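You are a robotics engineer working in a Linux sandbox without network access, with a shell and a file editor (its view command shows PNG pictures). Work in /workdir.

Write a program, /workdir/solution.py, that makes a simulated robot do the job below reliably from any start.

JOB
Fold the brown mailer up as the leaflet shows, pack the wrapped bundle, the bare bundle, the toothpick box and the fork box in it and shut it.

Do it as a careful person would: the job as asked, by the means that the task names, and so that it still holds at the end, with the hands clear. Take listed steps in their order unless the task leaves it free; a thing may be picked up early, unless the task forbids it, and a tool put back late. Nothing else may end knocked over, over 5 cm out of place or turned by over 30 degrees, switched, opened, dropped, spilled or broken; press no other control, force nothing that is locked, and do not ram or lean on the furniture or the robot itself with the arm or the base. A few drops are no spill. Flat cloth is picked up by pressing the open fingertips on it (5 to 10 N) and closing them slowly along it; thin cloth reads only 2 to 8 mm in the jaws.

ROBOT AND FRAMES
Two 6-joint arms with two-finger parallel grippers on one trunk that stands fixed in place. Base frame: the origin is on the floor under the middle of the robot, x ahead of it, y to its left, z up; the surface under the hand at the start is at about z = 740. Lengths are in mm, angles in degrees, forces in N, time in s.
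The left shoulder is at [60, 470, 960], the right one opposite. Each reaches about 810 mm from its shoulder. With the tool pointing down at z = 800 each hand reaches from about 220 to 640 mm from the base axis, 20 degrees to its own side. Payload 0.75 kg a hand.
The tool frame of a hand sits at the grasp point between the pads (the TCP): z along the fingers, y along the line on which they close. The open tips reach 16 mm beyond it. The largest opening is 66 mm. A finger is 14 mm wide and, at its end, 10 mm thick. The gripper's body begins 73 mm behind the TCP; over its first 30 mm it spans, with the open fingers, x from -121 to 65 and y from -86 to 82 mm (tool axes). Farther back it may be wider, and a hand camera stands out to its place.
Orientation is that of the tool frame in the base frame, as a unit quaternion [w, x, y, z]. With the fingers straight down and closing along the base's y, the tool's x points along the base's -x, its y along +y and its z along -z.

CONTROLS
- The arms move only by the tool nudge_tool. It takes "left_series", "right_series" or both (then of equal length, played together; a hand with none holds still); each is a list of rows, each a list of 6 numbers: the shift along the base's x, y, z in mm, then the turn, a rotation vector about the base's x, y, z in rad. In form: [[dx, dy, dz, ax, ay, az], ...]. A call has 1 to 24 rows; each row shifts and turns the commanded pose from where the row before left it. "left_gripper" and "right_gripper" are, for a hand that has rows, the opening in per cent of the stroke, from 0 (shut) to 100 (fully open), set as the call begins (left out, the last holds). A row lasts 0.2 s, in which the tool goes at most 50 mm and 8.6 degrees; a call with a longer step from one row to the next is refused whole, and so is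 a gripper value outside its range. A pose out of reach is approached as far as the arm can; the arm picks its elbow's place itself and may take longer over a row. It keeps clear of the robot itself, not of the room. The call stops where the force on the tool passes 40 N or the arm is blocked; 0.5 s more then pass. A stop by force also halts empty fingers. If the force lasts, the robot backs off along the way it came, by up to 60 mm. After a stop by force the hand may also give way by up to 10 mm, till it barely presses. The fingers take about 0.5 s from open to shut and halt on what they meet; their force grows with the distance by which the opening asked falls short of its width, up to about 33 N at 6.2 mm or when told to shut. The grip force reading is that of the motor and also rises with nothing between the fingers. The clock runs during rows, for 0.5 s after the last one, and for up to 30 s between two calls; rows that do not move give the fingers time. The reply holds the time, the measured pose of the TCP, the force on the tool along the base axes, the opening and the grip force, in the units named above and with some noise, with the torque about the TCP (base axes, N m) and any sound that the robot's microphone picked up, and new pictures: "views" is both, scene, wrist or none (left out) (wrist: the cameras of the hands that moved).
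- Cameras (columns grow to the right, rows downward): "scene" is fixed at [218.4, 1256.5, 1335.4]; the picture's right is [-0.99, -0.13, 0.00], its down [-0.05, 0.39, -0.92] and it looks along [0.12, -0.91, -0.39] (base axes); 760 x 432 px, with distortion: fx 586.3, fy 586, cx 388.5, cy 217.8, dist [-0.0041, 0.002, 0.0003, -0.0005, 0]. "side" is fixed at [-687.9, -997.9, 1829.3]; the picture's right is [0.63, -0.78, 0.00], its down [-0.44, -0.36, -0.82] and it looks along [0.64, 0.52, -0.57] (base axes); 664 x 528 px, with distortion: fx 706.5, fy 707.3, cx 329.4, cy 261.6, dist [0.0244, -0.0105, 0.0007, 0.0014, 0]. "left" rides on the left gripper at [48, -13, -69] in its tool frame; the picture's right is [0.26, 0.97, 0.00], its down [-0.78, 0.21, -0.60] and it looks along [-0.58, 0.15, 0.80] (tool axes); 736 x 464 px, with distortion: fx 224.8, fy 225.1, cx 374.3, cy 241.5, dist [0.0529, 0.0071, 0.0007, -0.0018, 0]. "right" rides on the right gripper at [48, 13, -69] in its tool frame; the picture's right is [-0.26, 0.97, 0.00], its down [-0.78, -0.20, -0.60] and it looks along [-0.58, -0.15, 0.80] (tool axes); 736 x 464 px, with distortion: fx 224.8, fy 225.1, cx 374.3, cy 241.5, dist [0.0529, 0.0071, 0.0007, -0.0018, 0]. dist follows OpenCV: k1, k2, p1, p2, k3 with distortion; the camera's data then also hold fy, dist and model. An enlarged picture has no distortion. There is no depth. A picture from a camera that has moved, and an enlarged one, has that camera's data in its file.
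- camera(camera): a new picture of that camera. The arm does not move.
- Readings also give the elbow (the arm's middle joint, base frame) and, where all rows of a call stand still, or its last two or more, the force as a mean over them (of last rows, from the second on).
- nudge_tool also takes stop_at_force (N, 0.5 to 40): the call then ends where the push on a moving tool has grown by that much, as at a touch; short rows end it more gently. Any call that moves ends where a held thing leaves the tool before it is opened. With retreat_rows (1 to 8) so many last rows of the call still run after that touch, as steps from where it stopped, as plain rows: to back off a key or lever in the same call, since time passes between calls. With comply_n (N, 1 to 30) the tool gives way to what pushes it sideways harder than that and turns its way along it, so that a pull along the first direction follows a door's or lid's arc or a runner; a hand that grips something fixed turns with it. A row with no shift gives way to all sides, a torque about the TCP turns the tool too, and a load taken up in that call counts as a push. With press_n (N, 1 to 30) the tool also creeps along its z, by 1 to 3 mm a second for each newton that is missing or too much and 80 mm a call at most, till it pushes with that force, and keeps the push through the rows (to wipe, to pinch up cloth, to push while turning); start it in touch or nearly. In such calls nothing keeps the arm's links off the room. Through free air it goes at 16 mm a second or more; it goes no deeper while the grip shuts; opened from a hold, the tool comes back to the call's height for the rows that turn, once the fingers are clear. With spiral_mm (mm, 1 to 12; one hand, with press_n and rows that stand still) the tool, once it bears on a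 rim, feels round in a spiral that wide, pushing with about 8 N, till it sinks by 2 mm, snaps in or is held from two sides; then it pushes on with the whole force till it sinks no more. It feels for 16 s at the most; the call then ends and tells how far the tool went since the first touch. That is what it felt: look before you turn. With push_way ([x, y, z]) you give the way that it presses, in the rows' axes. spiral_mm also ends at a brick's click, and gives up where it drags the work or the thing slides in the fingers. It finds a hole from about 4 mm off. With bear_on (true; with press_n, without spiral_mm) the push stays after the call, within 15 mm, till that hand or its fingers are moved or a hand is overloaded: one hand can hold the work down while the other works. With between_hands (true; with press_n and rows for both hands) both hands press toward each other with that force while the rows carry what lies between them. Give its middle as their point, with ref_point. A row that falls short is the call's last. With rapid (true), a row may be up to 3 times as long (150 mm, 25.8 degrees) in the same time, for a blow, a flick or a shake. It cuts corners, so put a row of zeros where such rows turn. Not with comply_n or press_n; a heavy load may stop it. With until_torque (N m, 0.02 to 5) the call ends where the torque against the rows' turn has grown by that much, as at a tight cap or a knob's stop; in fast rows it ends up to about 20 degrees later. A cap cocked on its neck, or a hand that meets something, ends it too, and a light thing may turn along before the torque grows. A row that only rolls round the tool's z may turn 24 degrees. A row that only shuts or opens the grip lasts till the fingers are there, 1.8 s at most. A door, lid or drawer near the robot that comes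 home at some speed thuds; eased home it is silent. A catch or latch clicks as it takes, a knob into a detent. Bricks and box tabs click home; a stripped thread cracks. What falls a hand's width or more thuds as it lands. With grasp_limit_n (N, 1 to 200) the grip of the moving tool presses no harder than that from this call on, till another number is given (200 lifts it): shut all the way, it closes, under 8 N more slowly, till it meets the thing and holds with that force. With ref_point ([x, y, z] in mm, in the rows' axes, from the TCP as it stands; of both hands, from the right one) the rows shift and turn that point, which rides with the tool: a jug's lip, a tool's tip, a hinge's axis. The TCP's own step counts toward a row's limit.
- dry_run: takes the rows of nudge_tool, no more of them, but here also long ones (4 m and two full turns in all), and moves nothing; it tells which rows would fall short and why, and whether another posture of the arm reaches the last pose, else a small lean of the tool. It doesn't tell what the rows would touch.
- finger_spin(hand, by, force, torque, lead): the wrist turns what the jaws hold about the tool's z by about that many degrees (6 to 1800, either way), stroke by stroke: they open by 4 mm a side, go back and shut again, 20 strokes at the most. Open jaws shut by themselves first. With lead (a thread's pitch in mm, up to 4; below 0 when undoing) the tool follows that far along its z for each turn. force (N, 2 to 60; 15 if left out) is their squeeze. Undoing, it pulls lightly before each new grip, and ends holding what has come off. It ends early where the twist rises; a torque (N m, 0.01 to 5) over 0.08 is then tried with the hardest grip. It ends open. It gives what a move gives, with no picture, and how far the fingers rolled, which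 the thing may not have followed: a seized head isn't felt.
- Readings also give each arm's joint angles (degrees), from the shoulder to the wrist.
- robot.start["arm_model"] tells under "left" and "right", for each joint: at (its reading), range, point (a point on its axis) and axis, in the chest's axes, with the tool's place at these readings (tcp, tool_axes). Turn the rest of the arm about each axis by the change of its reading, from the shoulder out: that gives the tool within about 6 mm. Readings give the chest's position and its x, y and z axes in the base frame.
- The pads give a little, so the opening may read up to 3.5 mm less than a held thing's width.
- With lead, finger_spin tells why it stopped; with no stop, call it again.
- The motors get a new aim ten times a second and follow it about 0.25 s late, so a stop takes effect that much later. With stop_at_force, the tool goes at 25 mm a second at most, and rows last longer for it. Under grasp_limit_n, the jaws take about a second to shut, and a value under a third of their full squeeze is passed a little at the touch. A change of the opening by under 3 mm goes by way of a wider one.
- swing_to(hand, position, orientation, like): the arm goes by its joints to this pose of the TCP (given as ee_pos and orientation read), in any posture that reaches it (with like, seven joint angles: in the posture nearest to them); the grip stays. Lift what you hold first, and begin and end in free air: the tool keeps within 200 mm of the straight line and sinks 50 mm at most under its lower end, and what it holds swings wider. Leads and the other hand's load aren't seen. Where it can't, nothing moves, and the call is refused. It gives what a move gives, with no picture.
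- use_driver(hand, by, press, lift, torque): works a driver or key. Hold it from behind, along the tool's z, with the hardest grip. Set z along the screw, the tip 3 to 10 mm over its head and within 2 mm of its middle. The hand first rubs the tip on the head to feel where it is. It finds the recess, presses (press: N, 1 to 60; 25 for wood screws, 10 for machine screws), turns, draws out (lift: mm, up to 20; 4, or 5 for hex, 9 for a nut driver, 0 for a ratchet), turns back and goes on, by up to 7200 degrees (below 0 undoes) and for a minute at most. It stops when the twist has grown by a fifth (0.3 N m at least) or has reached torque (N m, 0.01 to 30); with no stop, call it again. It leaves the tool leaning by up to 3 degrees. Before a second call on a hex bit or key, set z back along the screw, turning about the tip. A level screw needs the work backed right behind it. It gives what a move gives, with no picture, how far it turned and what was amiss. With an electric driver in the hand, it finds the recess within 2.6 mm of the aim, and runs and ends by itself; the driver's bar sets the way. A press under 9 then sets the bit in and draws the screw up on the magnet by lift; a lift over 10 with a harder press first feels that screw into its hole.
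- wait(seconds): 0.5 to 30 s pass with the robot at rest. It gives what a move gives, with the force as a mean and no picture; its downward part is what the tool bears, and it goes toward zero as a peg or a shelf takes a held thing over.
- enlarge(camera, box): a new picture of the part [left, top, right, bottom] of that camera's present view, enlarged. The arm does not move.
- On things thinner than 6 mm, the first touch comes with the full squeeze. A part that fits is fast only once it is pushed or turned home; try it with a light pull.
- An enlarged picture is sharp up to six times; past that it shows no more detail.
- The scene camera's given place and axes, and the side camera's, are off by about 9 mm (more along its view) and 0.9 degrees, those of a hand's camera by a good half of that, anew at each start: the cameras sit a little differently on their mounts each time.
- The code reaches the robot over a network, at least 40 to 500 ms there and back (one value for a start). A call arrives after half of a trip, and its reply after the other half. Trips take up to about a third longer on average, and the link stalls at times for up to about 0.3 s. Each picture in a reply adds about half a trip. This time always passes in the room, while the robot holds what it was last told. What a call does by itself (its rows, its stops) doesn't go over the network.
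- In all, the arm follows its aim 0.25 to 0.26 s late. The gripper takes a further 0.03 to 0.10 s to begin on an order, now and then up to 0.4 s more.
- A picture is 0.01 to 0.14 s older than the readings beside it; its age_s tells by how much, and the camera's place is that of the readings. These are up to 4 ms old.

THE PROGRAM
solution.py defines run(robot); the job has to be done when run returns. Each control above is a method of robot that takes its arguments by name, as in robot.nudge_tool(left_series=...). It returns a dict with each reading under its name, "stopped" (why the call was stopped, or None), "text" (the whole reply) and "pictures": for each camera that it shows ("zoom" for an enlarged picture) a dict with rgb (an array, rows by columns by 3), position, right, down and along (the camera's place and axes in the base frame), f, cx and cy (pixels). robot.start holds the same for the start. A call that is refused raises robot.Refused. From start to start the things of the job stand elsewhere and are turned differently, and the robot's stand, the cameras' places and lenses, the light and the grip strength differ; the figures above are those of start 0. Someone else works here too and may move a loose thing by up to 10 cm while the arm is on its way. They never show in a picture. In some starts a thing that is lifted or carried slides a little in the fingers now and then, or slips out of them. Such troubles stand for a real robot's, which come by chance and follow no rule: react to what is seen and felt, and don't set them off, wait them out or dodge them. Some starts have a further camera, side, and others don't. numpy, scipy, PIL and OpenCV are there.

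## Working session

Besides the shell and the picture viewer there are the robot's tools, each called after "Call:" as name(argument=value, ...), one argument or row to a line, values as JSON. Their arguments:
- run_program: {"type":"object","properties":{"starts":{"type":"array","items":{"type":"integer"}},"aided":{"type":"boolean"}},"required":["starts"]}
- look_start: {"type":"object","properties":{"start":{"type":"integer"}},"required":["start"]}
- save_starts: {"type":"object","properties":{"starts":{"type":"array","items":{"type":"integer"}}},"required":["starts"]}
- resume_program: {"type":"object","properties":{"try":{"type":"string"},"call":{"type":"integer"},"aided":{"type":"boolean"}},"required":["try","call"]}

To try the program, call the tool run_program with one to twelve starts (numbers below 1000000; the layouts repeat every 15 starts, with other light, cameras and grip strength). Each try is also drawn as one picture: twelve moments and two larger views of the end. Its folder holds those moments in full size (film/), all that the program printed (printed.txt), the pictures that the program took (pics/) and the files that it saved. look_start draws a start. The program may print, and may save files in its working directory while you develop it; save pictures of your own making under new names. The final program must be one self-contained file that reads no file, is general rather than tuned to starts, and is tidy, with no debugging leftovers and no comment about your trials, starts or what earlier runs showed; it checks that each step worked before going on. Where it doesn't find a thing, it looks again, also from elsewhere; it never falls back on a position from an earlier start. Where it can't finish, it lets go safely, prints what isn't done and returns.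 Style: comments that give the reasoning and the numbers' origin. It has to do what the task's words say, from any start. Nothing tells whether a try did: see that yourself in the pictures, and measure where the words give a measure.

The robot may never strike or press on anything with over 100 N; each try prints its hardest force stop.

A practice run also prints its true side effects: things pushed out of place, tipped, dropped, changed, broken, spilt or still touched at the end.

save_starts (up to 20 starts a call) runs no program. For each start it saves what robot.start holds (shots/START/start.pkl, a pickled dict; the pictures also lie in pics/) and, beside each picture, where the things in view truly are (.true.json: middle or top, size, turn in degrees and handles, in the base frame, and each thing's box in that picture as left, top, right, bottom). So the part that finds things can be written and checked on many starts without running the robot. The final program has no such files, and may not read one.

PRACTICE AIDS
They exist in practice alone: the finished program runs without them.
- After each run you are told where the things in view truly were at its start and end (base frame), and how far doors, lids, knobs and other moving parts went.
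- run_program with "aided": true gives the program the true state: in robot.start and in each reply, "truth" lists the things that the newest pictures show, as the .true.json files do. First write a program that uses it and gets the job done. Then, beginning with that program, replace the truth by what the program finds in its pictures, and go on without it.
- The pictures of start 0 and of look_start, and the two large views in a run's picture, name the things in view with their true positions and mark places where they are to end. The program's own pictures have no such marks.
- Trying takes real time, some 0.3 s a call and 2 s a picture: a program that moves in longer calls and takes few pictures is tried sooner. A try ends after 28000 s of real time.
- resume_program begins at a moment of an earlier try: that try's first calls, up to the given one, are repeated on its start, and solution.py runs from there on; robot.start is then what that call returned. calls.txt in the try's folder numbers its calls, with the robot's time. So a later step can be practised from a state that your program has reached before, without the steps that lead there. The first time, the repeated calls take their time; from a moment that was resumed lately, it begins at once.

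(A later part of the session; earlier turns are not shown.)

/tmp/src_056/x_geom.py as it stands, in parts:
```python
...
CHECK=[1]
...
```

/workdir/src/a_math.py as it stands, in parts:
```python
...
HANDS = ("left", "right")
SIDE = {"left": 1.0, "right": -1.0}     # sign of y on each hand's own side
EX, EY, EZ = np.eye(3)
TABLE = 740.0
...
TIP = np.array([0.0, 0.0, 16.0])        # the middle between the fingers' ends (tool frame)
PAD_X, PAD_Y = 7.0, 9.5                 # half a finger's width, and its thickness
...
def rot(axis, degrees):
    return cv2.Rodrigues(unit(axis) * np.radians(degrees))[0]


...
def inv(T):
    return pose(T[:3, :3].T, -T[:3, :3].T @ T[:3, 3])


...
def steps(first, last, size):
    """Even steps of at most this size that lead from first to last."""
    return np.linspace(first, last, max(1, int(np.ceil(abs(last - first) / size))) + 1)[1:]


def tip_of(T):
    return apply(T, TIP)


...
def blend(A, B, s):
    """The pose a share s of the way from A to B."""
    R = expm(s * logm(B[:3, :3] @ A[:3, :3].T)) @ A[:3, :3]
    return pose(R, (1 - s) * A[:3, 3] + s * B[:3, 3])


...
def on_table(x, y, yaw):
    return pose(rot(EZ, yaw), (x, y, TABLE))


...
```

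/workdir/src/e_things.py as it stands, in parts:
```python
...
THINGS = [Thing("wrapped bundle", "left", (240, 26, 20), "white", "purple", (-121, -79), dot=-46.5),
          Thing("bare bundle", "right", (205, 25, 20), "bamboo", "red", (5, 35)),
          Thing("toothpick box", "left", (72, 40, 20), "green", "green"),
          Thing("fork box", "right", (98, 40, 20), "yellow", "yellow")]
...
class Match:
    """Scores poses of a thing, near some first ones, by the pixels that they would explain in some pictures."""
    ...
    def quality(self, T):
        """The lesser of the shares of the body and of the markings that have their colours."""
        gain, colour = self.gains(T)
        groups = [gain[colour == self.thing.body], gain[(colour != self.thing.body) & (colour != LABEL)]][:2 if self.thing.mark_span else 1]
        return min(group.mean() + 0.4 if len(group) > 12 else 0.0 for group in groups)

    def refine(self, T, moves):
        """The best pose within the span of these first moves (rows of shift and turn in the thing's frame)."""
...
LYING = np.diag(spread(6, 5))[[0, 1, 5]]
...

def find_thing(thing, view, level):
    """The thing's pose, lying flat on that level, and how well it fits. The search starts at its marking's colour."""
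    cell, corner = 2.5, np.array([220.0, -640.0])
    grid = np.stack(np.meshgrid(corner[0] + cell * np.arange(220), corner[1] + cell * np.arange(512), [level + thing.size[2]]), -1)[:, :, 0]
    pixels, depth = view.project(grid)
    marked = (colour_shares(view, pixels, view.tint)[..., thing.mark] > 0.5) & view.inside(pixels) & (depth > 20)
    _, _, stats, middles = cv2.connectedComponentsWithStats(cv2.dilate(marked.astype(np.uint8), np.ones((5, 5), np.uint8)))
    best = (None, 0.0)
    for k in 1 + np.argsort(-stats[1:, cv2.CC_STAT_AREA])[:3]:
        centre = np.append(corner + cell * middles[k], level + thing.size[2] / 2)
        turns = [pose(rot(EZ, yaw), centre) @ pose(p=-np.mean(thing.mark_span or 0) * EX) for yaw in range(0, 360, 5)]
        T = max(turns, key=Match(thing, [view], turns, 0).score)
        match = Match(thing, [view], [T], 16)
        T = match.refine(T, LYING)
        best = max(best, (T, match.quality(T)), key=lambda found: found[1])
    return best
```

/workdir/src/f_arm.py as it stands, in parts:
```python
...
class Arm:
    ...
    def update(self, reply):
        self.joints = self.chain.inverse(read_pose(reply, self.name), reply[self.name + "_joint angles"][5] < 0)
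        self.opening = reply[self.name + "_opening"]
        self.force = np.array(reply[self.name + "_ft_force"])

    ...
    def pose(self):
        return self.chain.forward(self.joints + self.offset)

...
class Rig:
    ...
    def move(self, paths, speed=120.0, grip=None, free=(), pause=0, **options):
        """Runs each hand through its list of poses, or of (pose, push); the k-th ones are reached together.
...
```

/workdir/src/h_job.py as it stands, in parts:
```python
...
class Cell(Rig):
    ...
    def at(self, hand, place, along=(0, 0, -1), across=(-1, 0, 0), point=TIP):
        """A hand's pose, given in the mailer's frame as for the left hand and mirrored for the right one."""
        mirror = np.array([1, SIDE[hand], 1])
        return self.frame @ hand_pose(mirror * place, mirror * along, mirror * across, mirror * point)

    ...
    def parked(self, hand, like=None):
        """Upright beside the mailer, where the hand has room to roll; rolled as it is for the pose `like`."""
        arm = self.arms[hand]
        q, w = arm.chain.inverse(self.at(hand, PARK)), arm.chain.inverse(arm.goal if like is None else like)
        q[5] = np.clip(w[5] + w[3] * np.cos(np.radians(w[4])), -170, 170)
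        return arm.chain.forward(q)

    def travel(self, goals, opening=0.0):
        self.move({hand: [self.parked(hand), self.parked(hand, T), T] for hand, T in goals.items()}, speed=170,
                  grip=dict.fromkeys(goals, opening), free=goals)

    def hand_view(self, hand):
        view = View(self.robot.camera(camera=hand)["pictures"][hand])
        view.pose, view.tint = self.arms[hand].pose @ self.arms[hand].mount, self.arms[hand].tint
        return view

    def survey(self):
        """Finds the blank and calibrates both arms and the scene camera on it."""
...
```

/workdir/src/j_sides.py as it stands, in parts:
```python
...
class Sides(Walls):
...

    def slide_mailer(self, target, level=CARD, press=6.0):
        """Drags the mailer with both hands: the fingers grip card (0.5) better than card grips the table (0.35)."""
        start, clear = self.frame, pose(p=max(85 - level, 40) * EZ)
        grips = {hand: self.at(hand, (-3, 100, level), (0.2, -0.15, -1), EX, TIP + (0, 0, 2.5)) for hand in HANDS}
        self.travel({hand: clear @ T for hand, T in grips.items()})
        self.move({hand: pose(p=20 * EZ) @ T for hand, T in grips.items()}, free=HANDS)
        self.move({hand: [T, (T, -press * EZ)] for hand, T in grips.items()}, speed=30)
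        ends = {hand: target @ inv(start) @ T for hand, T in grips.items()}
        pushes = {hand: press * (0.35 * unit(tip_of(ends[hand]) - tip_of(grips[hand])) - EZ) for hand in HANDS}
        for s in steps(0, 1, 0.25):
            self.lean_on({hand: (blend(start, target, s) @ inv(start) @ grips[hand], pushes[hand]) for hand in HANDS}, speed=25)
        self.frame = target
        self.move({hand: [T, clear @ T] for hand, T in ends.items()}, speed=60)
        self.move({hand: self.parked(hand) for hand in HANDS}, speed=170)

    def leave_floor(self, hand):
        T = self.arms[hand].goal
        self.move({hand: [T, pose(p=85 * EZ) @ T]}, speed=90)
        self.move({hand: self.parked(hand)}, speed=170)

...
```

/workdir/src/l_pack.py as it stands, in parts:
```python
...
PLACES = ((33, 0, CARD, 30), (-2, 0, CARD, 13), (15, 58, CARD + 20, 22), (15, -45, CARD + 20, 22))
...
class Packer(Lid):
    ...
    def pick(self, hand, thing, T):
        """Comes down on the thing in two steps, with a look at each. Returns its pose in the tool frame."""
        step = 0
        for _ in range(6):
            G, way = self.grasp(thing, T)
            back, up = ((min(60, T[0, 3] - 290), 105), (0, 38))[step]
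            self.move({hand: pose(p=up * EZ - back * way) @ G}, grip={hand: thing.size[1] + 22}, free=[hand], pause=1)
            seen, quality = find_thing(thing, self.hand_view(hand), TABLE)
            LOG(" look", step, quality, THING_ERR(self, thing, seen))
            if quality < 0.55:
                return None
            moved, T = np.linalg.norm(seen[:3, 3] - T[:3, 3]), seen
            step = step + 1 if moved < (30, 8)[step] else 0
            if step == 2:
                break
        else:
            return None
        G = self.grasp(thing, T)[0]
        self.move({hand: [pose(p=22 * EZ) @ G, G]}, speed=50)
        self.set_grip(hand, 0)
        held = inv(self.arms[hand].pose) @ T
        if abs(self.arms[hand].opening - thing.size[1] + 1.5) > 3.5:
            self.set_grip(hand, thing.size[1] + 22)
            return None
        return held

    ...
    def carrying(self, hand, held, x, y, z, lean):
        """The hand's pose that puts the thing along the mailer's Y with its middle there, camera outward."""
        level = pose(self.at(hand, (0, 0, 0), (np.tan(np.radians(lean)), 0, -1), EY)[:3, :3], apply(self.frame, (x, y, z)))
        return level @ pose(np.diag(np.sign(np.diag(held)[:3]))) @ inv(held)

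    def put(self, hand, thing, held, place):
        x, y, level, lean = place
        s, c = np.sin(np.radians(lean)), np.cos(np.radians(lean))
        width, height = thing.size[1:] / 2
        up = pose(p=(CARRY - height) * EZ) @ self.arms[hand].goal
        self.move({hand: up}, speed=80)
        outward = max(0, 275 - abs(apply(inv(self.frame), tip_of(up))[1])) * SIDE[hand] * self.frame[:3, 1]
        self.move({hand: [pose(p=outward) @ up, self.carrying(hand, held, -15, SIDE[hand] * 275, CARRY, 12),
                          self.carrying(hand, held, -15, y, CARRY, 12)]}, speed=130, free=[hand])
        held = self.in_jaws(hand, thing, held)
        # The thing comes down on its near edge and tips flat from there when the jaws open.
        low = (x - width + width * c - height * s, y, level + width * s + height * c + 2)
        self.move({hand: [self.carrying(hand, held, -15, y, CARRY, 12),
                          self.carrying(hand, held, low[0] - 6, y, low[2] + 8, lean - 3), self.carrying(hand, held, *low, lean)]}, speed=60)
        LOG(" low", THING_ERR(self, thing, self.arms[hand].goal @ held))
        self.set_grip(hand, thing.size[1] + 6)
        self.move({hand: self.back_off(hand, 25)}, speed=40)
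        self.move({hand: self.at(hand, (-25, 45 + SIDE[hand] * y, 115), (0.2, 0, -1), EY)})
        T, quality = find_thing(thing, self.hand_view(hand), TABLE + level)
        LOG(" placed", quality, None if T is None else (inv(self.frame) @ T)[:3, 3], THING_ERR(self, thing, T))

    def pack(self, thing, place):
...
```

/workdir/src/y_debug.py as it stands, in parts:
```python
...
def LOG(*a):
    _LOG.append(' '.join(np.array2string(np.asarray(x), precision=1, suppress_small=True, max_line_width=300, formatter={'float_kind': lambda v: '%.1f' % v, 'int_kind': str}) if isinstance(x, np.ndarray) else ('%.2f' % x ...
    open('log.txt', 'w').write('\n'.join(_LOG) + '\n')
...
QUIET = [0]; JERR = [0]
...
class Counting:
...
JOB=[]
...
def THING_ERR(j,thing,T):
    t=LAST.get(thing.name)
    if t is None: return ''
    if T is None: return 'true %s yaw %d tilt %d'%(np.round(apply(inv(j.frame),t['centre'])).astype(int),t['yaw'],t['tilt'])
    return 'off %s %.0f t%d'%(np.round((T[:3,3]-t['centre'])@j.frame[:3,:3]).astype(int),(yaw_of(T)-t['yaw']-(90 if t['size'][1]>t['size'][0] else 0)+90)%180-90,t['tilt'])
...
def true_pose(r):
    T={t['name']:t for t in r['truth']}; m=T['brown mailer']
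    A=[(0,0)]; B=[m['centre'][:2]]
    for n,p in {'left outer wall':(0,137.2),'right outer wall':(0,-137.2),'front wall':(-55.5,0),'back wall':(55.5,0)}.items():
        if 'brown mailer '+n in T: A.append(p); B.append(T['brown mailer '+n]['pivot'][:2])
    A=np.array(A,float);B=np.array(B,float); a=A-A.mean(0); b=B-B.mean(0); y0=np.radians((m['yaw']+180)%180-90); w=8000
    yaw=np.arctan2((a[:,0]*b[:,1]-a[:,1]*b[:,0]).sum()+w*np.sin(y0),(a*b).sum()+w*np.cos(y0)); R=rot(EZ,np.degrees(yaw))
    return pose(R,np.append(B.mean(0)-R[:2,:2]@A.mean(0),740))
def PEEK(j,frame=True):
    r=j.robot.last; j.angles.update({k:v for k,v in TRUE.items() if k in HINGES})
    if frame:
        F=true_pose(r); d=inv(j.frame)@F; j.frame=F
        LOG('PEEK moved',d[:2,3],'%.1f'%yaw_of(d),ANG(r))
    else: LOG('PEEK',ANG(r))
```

Call:
run_program(
  starts=[21],
  aided=true,
)

```text
start 21: the program ran to its end; ended at 98 s after 59 calls; force stops 2, the hardest at 40 N; side effects: none; picture: runs/067_start21/film.png
truly, at the start (base frame, mm): brown mailer middle [370.0, -15.0, 741.0], turned -79.0 degrees; wrapped bundle middle [432.0, 308.0, 750.0], turned -77.0 degrees; brown mailer inside top [374.0, -14.0, 743.0], turned -79.0 degrees; bare bundle middle [471.0, -326.0, 750.0], turned -90.0 degrees; toothpick box middle [322.0, 421.0, 750.0], turned 29.0 degrees; fork box middle [468.0, -399.0, 750.0], turned -18.0 degrees; brown mailer left outer wall middle [337.0, 148.0, 741.0], turned to 0.0 degrees (shut 90.0, open 0.0); brown mailer left wall top middle [331.0, 179.0, 741.0], turned to 0.0 degrees (shut 90.0, open 0.0); brown mailer left front ear middle [258.0, 124.0, 741.0], turned to -0.0 degrees (shut 90.0, open 0.0); brown mailer left inner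 wall middle [325.0, 210.0, 741.0], turned to 0.0 degrees (shut 90.0, open 0.0); brown mailer left back ear middle [420.0, 157.0, 741.0], turned to 0.0 degrees (shut 90.0, open 0.0); brown mailer right outer wall middle [403.0, -178.0, 741.0], turned to 0.0 degrees (shut 90.0, open 0.0); brown mailer right wall top middle [409.0, -209.0, 741.0], turned to 0.0 degrees (shut 90.0, open 0.0); brown mailer right front ear middle [321.0, -187.0, 741.0], turned to -0.0 degrees (shut 90.0, open 0.0); brown mailer right inner wall middle [416.0, -240.0, 741.0], turned to 0.0 degrees (shut 90.0, open 0.0); brown mailer right back ear middle [483.0, -154.0, 741.0], turned to 0.0 degrees (shut 90.0, open 0.0)
truly, at the end (base frame, mm): brown mailer middle [370.0, -6.0, 741.0], turned -89.0 degrees; wrapped bundle middle [432.0, 308.0, 750.0], turned -77.0 degrees; brown mailer inside top [374.0, -6.0, 743.0], turned -89.0 degrees; bare bundle middle [471.0, -326.0, 750.0], turned -90.0 degrees; toothpick box middle [322.0, 421.0, 750.0], turned 29.0 degrees; fork box middle [468.0, -399.0, 750.0], turned -18.0 degrees; brown mailer left inner wall middle [367.0, 223.0, 742.0], turned to -0.0 degrees (shut 90.0, open 0.0); brown mailer right inner wall middle [373.0, -235.0, 742.0], turned to -0.0 degrees (shut 90.0, open 0.0); brown mailer left wall top middle [367.0, 192.0, 742.0], turned to -0.0 degrees (shut 90.0, open 0.0); brown mailer right wall top middle [373.0, -204.0, 742.0], turned to -0.0 degrees (shut 90.0, open 0.0); brown mailer right front ear middle [289.0, -166.0, 742.0], turned to 0.0 degrees (shut 90.0, open 0.0); brown mailer left front ear middle [285.0, 151.0, 742.0], turned to 0.0 degrees (shut 90.0, open 0.0); brown mailer left outer wall middle [368.0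, 160.0, 742.0], turned to 0.1 degrees (shut 90.0, open 0.0); brown mailer right outer wall middle [372.0, -172.0, 742.0], turned to 0.1 degrees (shut 90.0, open 0.0); brown mailer left back ear middle [450.0, 153.0, 742.0], turned to 0.2 degrees (shut 90.0, open 0.0); brown mailer right back ear middle [455.0, -163.0, 742.0], turned to 0.0 degrees (shut 90.0, open 0.0)
truly, parts that move: brown mailer left outer wall turns from 90 (shut) to 0 (open) degrees: 0 at the start, 0 to 0.7 on the way, 0.1 at the end; brown mailer left wall top turns from 90 (shut) to 0 (open) degrees: 0 at the start, 0 to 0 on the way, -0 at the end; brown mailer left front ear turns from 90 (shut) to 0 (open) degrees: -0 at the start, -0 to -0 on the way, 0 at the end; brown mailer left inner wall turns from 90 (shut) to 0 (open) degrees: 0 at the start, 0 to 0 on the way, -0 at the end; brown mailer left back ear turns from 90 (shut) to 0 (open) degrees: 0 at the start, 0 to 0.2 on the way, 0.2 at the end; brown mailer right outer wall turns from 90 (shut) to 0 (open) degrees: 0 at the start, 0 to 0.7 on the way, 0.1 at the end; brown mailer right wall top turns from 90 (shut) to 0 (open) degrees: 0 at the start, 0 to 0 on the way, -0 at the end; brown mailer right front ear turns from 90 (shut) to 0 (open) degrees: -0 at the start, -0 to -0 on the way, 0 at the end
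```

```bash
cd /workdir; for d in runs/067_*; do echo $d; cut -c1-250 $d/log.txt; done
```

```text
runs/067_start21
survey 10 [1.8 1.4 1.5 1.7 0.7 1.3 1.7 1.2 1.7 1.4] [374.7 -14.4] 11.63 [-0.4 0.8 -0.7 -1.1 0.5 2.2] [0.1 0.4 -0.4 -0.3 -0.9 -2.9]
CHECKPOINT survey call 16 real 35
  #17 t=31.4 L [-48.9 255.4 113.9] err [-45.4 155.1 26.5] F [4 -6 -4] R [-48.5 -257.2 115.0] err [-45.0 -156.8 27.6] F [10 5 -2] | 370,-15,741/11/0
  #18 t=34.8 L [-3.4 101.2 87.8] err [0.0 0.8 0.4] F [-7 10 2] R [-4.4 -101.3 87.1] err [-0.9 -1.0 -0.3] F [-7 -8 2] 
  #19 t=36.0 L [-3.2 98.5 26.8] err [0.3 -1.9 1.4] F [2 -3 5] R [-3.2 -98.5 25.1] err [0.3 1.9 -0.3] F [3 2 5] 
  #20 t=37.9 L [-4.6 101.2 3.2] err [-1.1 0.9 -2.3] F [2 -4 6] R [-4.5 -99.3 3.7] err [-1.0 1.0 -1.7] F [-1 1 7] 
  #21 t=39.4 L [3.8 104.3 3.1] err [-0.3 2.1 -2.3] F [0 -4 7] R [-6.4 -98.1 4.2] err [-0.3 0.1 -1.2] F [3 1 3] | 372,-13,741/10/0
  #22 t=40.9 L [11.1 106.8 2.5] err [-0.6 2.8 -2.9] F [-4 2 8] R [-8.6 -95.4 4.0] err [-0.0 0.3 -1.4] F [6 3 1] | 373,-11,742/8/0
  #23 t=42.3 L [18.0 109.0 2.5] err [-1.3 3.6 -2.9] F [-6 7 6] R [-11.5 -93.0 4.1] err [-0.4 0.0 -1.3] F [6 5 -1] | 374,-9,741/7/0
  #24 t=43.8 L [26.2 109.8 2.5] err [-0.7 3.3 -3.0] F [-11 10 7] R [-15.6 -91.1 4.5] err [-2.1 -1.0 -1.0] F [1 0 2] | 375,-8,741/5/0
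  #25 t=46.6 L [-2.3 103.4 85.7] err [1.2 3.1 -1.7] F [-1 1 -8] R [-3.8 -99.8 87.4] err [-0.3 0.5 -0.1] F [-1 1 -7] | 376,-9,741/4/0
  #26 t=48.5 L [-50.1 254.1 114.0] err [-0.1 -0.9 -1.0] F [10 -9 -5] R [-49.8 -256.2 115.7] err [0.2 -1.2 0.7] F [8 6 -4] 
PEEK moved [-7.3 -4.0] 4.3 
PEEK moved [13.8 -3.3] 8.8 | 373,4,742/-1/0
  #43 t=74.9 L [-3.9 92.5 2.7] err [-1.5 3.4 -2.8] F [-1 2 0] R [13.0 -111.0 5.4] err [-0.9 -0.1 -0.0] F [-1 -2 0] STOPPED stopped in row 3 (right hand): the force on the tool passed its limit at 40 N (the readings are from after the stop); the comma
  #45 t=77.7 L [-5.3 89.5 2.4] err [-3.2 4.2 -3.1] F [-2 2 3] R [15.7 -115.4 3.6] err [-4.0 -1.1 -1.9] F [-1 -3 2] STOPPED stopped in row 3 (right hand): the force on the tool passed its limit at 40 N (the readings are from after the stop); the comma
PEEK moved [-2.5 2.2] -1.9 | 382,-8,742/3/0
PEEK moved [5.0 -1.3] 0.9 | 370,-6,741/1/0
```

```bash
cd /workdir; python3 - <<'E'
p='/workdir/src/j_sides.py'; s=open(p).read()
a=s.index('    def slide_mailer'); b=s.index('    def leave_floor')
s=s[:a]+s[b:]
open(p,'w').write(s)
p='/workdir/src/h_job.py'; s=open(p).read()
s=s.replace('''    def hand_view(self, hand):''','''    def slide(self, target, flat):
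        """Clamps the mailer between the two hands and slides it: flat by the back ears' edges, else by its side walls."""
        x, y, z, lean, down = (78, 184.5, 0, -0.1, 2) if flat else (0, 141, 24, 0.7, 0)

        def clamp(gap, up=0.0, squeeze=0.0):
            return {hand: (self.at(hand, (x, y + gap, z + up), (0, -lean, -1), -EX, TIP - PAD_Y * EY),
                           -SIDE[hand] * squeeze * self.frame[:3, 1] - down * (up == 0) * EZ) for hand in HANDS}
        self.travel({hand: T for hand, (T, _) in clamp(14, 25).items()})
        self.move(clamp(12), speed=40)
        self.move(clamp(0, 0, 5), speed=20)
        start, path = self.frame, []
        for s in steps(0, 1, 0.2):
            self.frame = blend(start, target, s)
            path.append(clamp(0, 0, 5))
        self.move({hand: [stage[hand] for stage in path] for hand in HANDS}, speed=30)
        self.move({hand: [clamp(*stage)[hand] for stage in ((0, 0), (10, 2), (14, 25))] for hand in HANDS}, speed=50)
        self.move({hand: self.parked(hand) for hand in HANDS}, speed=170)

    def hand_view(self, hand):''')
open(p,'w').write(s)
p='/workdir/src/y_debug.py'; s=open(p).read()
s=s.replace("        F=true_pose(r); d=","        F=getattr(j,'bias',np.eye(4))@true_pose(r); d=")
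open(p,'w').write(s)
E
cat > exp/e28.py <<'E'


def go(robot):
    j=Packer(Counting(robot)); JOB.append(j); QUIET[0]=1; CHECK[0]=0
    j.survey(); y=j.frame[1,3]; j.bias=j.frame@inv(true_pose(robot.start))
    j.slide(on_table(383,y+np.clip(30-y,-10,10),0),True); j.hand_view('left'); PEEK(j)
    for thing,place in zip(THINGS,PLACES):
        j.pack(thing,place)
    j.hand_view('left'); j.hand_view('right')
    LOG('END',*[THING_ERR(j,t,None) for t in THINGS],'real %.0f'%(time.time()-_T0))
E
./build.sh exp/e28.py
```

```text
(no output)
```

Call:
run_program(
  starts=[21],
  aided=true,
)

```text
start 21: the program ran to its end; ended at 176 s after 104 calls; force stops 0; side effects: none; picture: runs/068_start21/film.png
truly, at the start (base frame, mm): brown mailer middle [370.0, -15.0, 741.0], turned -79.0 degrees; wrapped bundle middle [432.0, 308.0, 750.0], turned -77.0 degrees; brown mailer inside top [374.0, -14.0, 743.0], turned -79.0 degrees; bare bundle middle [471.0, -326.0, 750.0], turned -90.0 degrees; toothpick box middle [322.0, 421.0, 750.0], turned 29.0 degrees; fork box middle [468.0, -399.0, 750.0], turned -18.0 degrees; brown mailer left outer wall middle [337.0, 148.0, 741.0], turned to 0.0 degrees (shut 90.0, open 0.0); brown mailer left wall top middle [331.0, 179.0, 741.0], turned to 0.0 degrees (shut 90.0, open 0.0); brown mailer left front ear middle [258.0, 124.0, 741.0], turned to -0.0 degrees (shut 90.0, open 0.0); brown mailer left inner wall middle [325.0, 210.0, 741.0], turned to 0.0 degrees (shut 90.0, open 0.0); brown mailer left back ear middle [420.0, 157.0, 741.0], turned to 0.0 degrees (shut 90.0, open 0.0); brown mailer right outer wall middle [403.0, -178.0, 741.0], turned to 0.0 degrees (shut 90.0, open 0.0);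 brown mailer right wall top middle [409.0, -209.0, 741.0], turned to 0.0 degrees (shut 90.0, open 0.0); brown mailer right front ear middle [321.0, -187.0, 741.0], turned to -0.0 degrees (shut 90.0, open 0.0); brown mailer right inner wall middle [416.0, -240.0, 741.0], turned to 0.0 degrees (shut 90.0, open 0.0); brown mailer right back ear middle [483.0, -154.0, 741.0], turned to 0.0 degrees (shut 90.0, open 0.0)
truly, at the end (base frame, mm): brown mailer middle [360.0, -2.0, 741.0], turned -81.0 degrees; wrapped bundle middle [400.0, 4.0, 753.0], turned -170.0 degrees; brown mailer inside top [364.0, -2.0, 743.0], turned -81.0 degrees; bare bundle middle [356.0, -4.0, 753.0], turned 9.0 degrees; toothpick box middle [363.0, 56.0, 773.0], turned -80.0 degrees; fork box middle [380.0, -47.0, 773.0], turned 100.0 degrees; brown mailer left inner wall middle [323.0, 224.0, 742.0], turned to -0.0 degrees (shut 90.0, open 0.0); brown mailer right inner wall middle [397.0, -229.0, 742.0], turned to 0.0 degrees (shut 90.0, open 0.0); brown mailer left wall top middle [328.0, 193.0, 742.0], turned to -0.0 degrees (shut 90.0, open 0.0); brown mailer right wall top middle [392.0, -198.0, 742.0], turned to 0.0 degrees (shut 90.0, open 0.0); brown mailer left outer wall middle [333.0, 161.0, 742.0], turned to 0.0 degrees (shut 90.0, open 0.0); brown mailer left front ear middle [253.0, 140.0, 742.0], turned to 0.0 degrees (shut 90.0, open 0.0); brown mailer right front ear middle [304.0, -172.0, 742.0], turned to 0.0 degrees (shut 90.0, open 0.0); brown mailer right outer wall middle [387.0, -166.0, 741.0], turned to 0.0 degrees (shut 90.0, open 0.0); brown mailer left back ear middle [416.0, 167.0, 742.0], turned to 0.0 degrees (shut 90.0, open 0.0); brown mailer right back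 ear middle [467.0, -145.0, 742.0], turned to 0.0 degrees (shut 90.0, open 0.0)
truly, parts that move: brown mailer left outer wall turns from 90 (shut) to 0 (open) degrees: 0 at the start, 0 to 0 on the way, 0 at the end; brown mailer left wall top turns from 90 (shut) to 0 (open) degrees: 0 at the start, 0 to 0 on the way, -0 at the end; brown mailer left front ear turns from 90 (shut) to 0 (open) degrees: -0 at the start, -0 to -0 on the way, 0 at the end; brown mailer left inner wall turns from 90 (shut) to 0 (open) degrees: 0 at the start, 0 to 0 on the way, -0 at the end; brown mailer left back ear turns from 90 (shut) to 0 (open) degrees: 0 at the start, 0 to 0 on the way, 0 at the end; brown mailer right outer wall turns from 90 (shut) to 0 (open) degrees: 0 at the start, 0 to 0 on the way, 0 at the end; brown mailer right wall top turns from 90 (shut) to 0 (open) degrees: 0 at the start, 0 to 0 on the way, 0 at the end; brown mailer right front ear turns from 90 (shut) to 0 (open) degrees: -0 at the start, -0 to -0 on the way, 0 at the end
```

```bash
cd /workdir; for d in runs/068_*; do echo $d; cut -c1-250 $d/log.txt; done
```

```text
runs/068_start21
survey 10 [2.0 1.4 1.6 1.6 0.8 1.7 1.6 1.2 1.6 1.1] [374.6 -14.3] 11.62 [-0.4 0.8 -0.7 -1.1 0.6 2.2] [0.0 0.4 -0.4 -0.2 -0.9 -2.9]
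PEEK moved [-18.5 2.6] 9.5 | 360,-2,742/9/0
seek wrapped bundle left 0.881103 off [5 5 0] 0 t0
 look 0 0.8835453 off [4 2 0] 0 t0
 look 1 0.00 true [118 294  10] yaw -77 tilt 0
seek wrapped bundle left 0.8826283 off [5 5 0] 0 t0
 look 0 0.8823327 off [4 2 0] 0 t0
 look 1 0.849696 off [3 2 0] 0 t0
 in jaws 0.8376626 [-0.3 0.1 15.7] -0.54 off [ 5  2 -4] 0 t12
 low off [ 7  2 -4] 1 t30
 placed 0.7407191 [33.8 -1.0 13.0] off [7 0 0] 1 t0
seek bare bundle right 0.6869204 off [ 5 -3  0] 0 t0
 look 0 0.7214159 off [ 5 -1  0] 0 t0
 look 1 0.78900445 off [3 0 0] -0 t0
 in jaws 0.7963329 [-1.8 -0.4 11.3] -0.39 off [ 3  1 -1] -0 t12
 low off [ 4  1 -1] -0 t13
 placed 0.73493236 [-4.1 0.1 13.0] off [5 1 0] -0 t0
seek toothpick box left 0.9192352 off [4 5 0] 0 t0
 look 0 0.9239665 off [4 3 0] 0 t0
 look 1 0.8896519 off [2 2 0] -0 t0
 in jaws 0.9239007 [2.6 0.1 13.1] -2.38 off [ 5  1 -3] -0 t12
 low off [ 5  2 -3] -0 t22
 placed 0.82998216 [13.2 57.3 33.0] off [5 0 0] 1 t0
seek fork box right 0.89436436 off [ 5 -2  0] 0 t0
 look 0 0.9560199 off [5 0 0] -0 t0
 look 1 0.92732656 off [5 0 0] -0 t0
 in jaws 0.9727341 [-0.8 -0.1 12.6] 0.88 off [ 4  2 -1] 1 t12
 low off [ 4  2 -2] 1 t22
 placed 0.94725 [12.1 -45.0 33.0] off [4 2 0] 0 t0
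END true [36  0 13] yaw -170 tilt 0 true [-9 -1 13] yaw 9 tilt 0 true [ 8 57 33] yaw -80 tilt 0 true [  8 -47  33] yaw 100 tilt 0 real 201
```

```bash
cd /workdir; python3 - <<'E'
p='/workdir/src/h_job.py'; s=open(p).read()
s=s.replace('''        x, y, z, lean, down = (78, 184.5, 0, -0.1, 2) if flat else (0, 141, 24, 0.7, 0)

        def clamp(gap, up=0.0, squeeze=0.0):
            return {hand: (self.at(hand, (x, y + gap, z + up), (0, -lean, -1), -EX, TIP - PAD_Y * EY),''','''        x, y, z, lean, down = (78, 184.5, -1, -0.1, 3) if flat else (0, 141, 24, 0.7, 0)
        edge, level = TIP - PAD_Y * EY, dict.fromkeys(HANDS, z)

        def clamp(gap, up=0.0, squeeze=0.0):
            return {hand: (self.at(hand, (x, y + gap, level[hand] + up), (0, -lean, -1), -EX, edge),''')
s=s.replace('''        self.move(clamp(12), speed=40)
''','''        self.move(clamp(12), speed=25)
        if flat:
            level.update({hand: np.clip(tip_of(self.arms[hand].pose)[2] - TABLE - 1, -5, 3) for hand in HANDS})
            LOG("level", level)
''')
open(p,'w').write(s)
p='/workdir/src/e_things.py'; s=open(p).read()
s=s.replace('def find_thing(thing, view, level):','def find_thing(thing, view, level, guess=None):').replace('The search starts at its marking\'s colour."""','The search starts at the guess, then\n    at its marking\'s colour."""')
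a=s.index('    best = (None, 0.0)'); 
s=s[:a]+'''    firsts = [] if guess is None else [guess]
    for k in 1 + np.argsort(-stats[1:, cv2.CC_STAT_AREA])[:3]:
        centre = np.append(corner + cell * middles[k], level + thing.size[2] / 2)
        turns = [pose(rot(EZ, yaw), centre) @ pose(p=-np.mean(thing.mark_span or 0) * EX) for yaw in range(0, 360, 5)]
        firsts.append(max(turns, key=Match(thing, [view], turns, 0).score))
    best = (None, 0.0)
    for T in firsts:
        match = Match(thing, [view], [T], 16)
        T = match.refine(T, LYING)
        best = max(best, (T, match.quality(T)), key=lambda found: found[1])
        if best[1] > 0.7:
            break
    return best
'''
open(p,'w').write(s)
p='/workdir/src/l_pack.py'; s=open(p).read()
s=s.replace('seen, quality = find_thing(thing, self.hand_view(hand), TABLE)','seen, quality = find_thing(thing, self.hand_view(hand), TABLE, T)')
s=s.replace('''self.hand_view(hand), TABLE + level)''','''self.hand_view(hand), TABLE + level, aim)''').replace('''        LOG(" low", THING_ERR(self, thing, self.arms[hand].goal @ held))
''','''        aim = self.carrying(hand, held, x, y, level + height, 0) @ held
''')
open(p,'w').write(s)
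p='/workdir/src/y_debug.py'; s=open(p).read()
s=s.replace("isinstance(x, float) else","isinstance(x, (float, np.floating)) else")
open(p,'w').write(s)
E
./build.sh exp/e28.py
```

```text
(no output)
```

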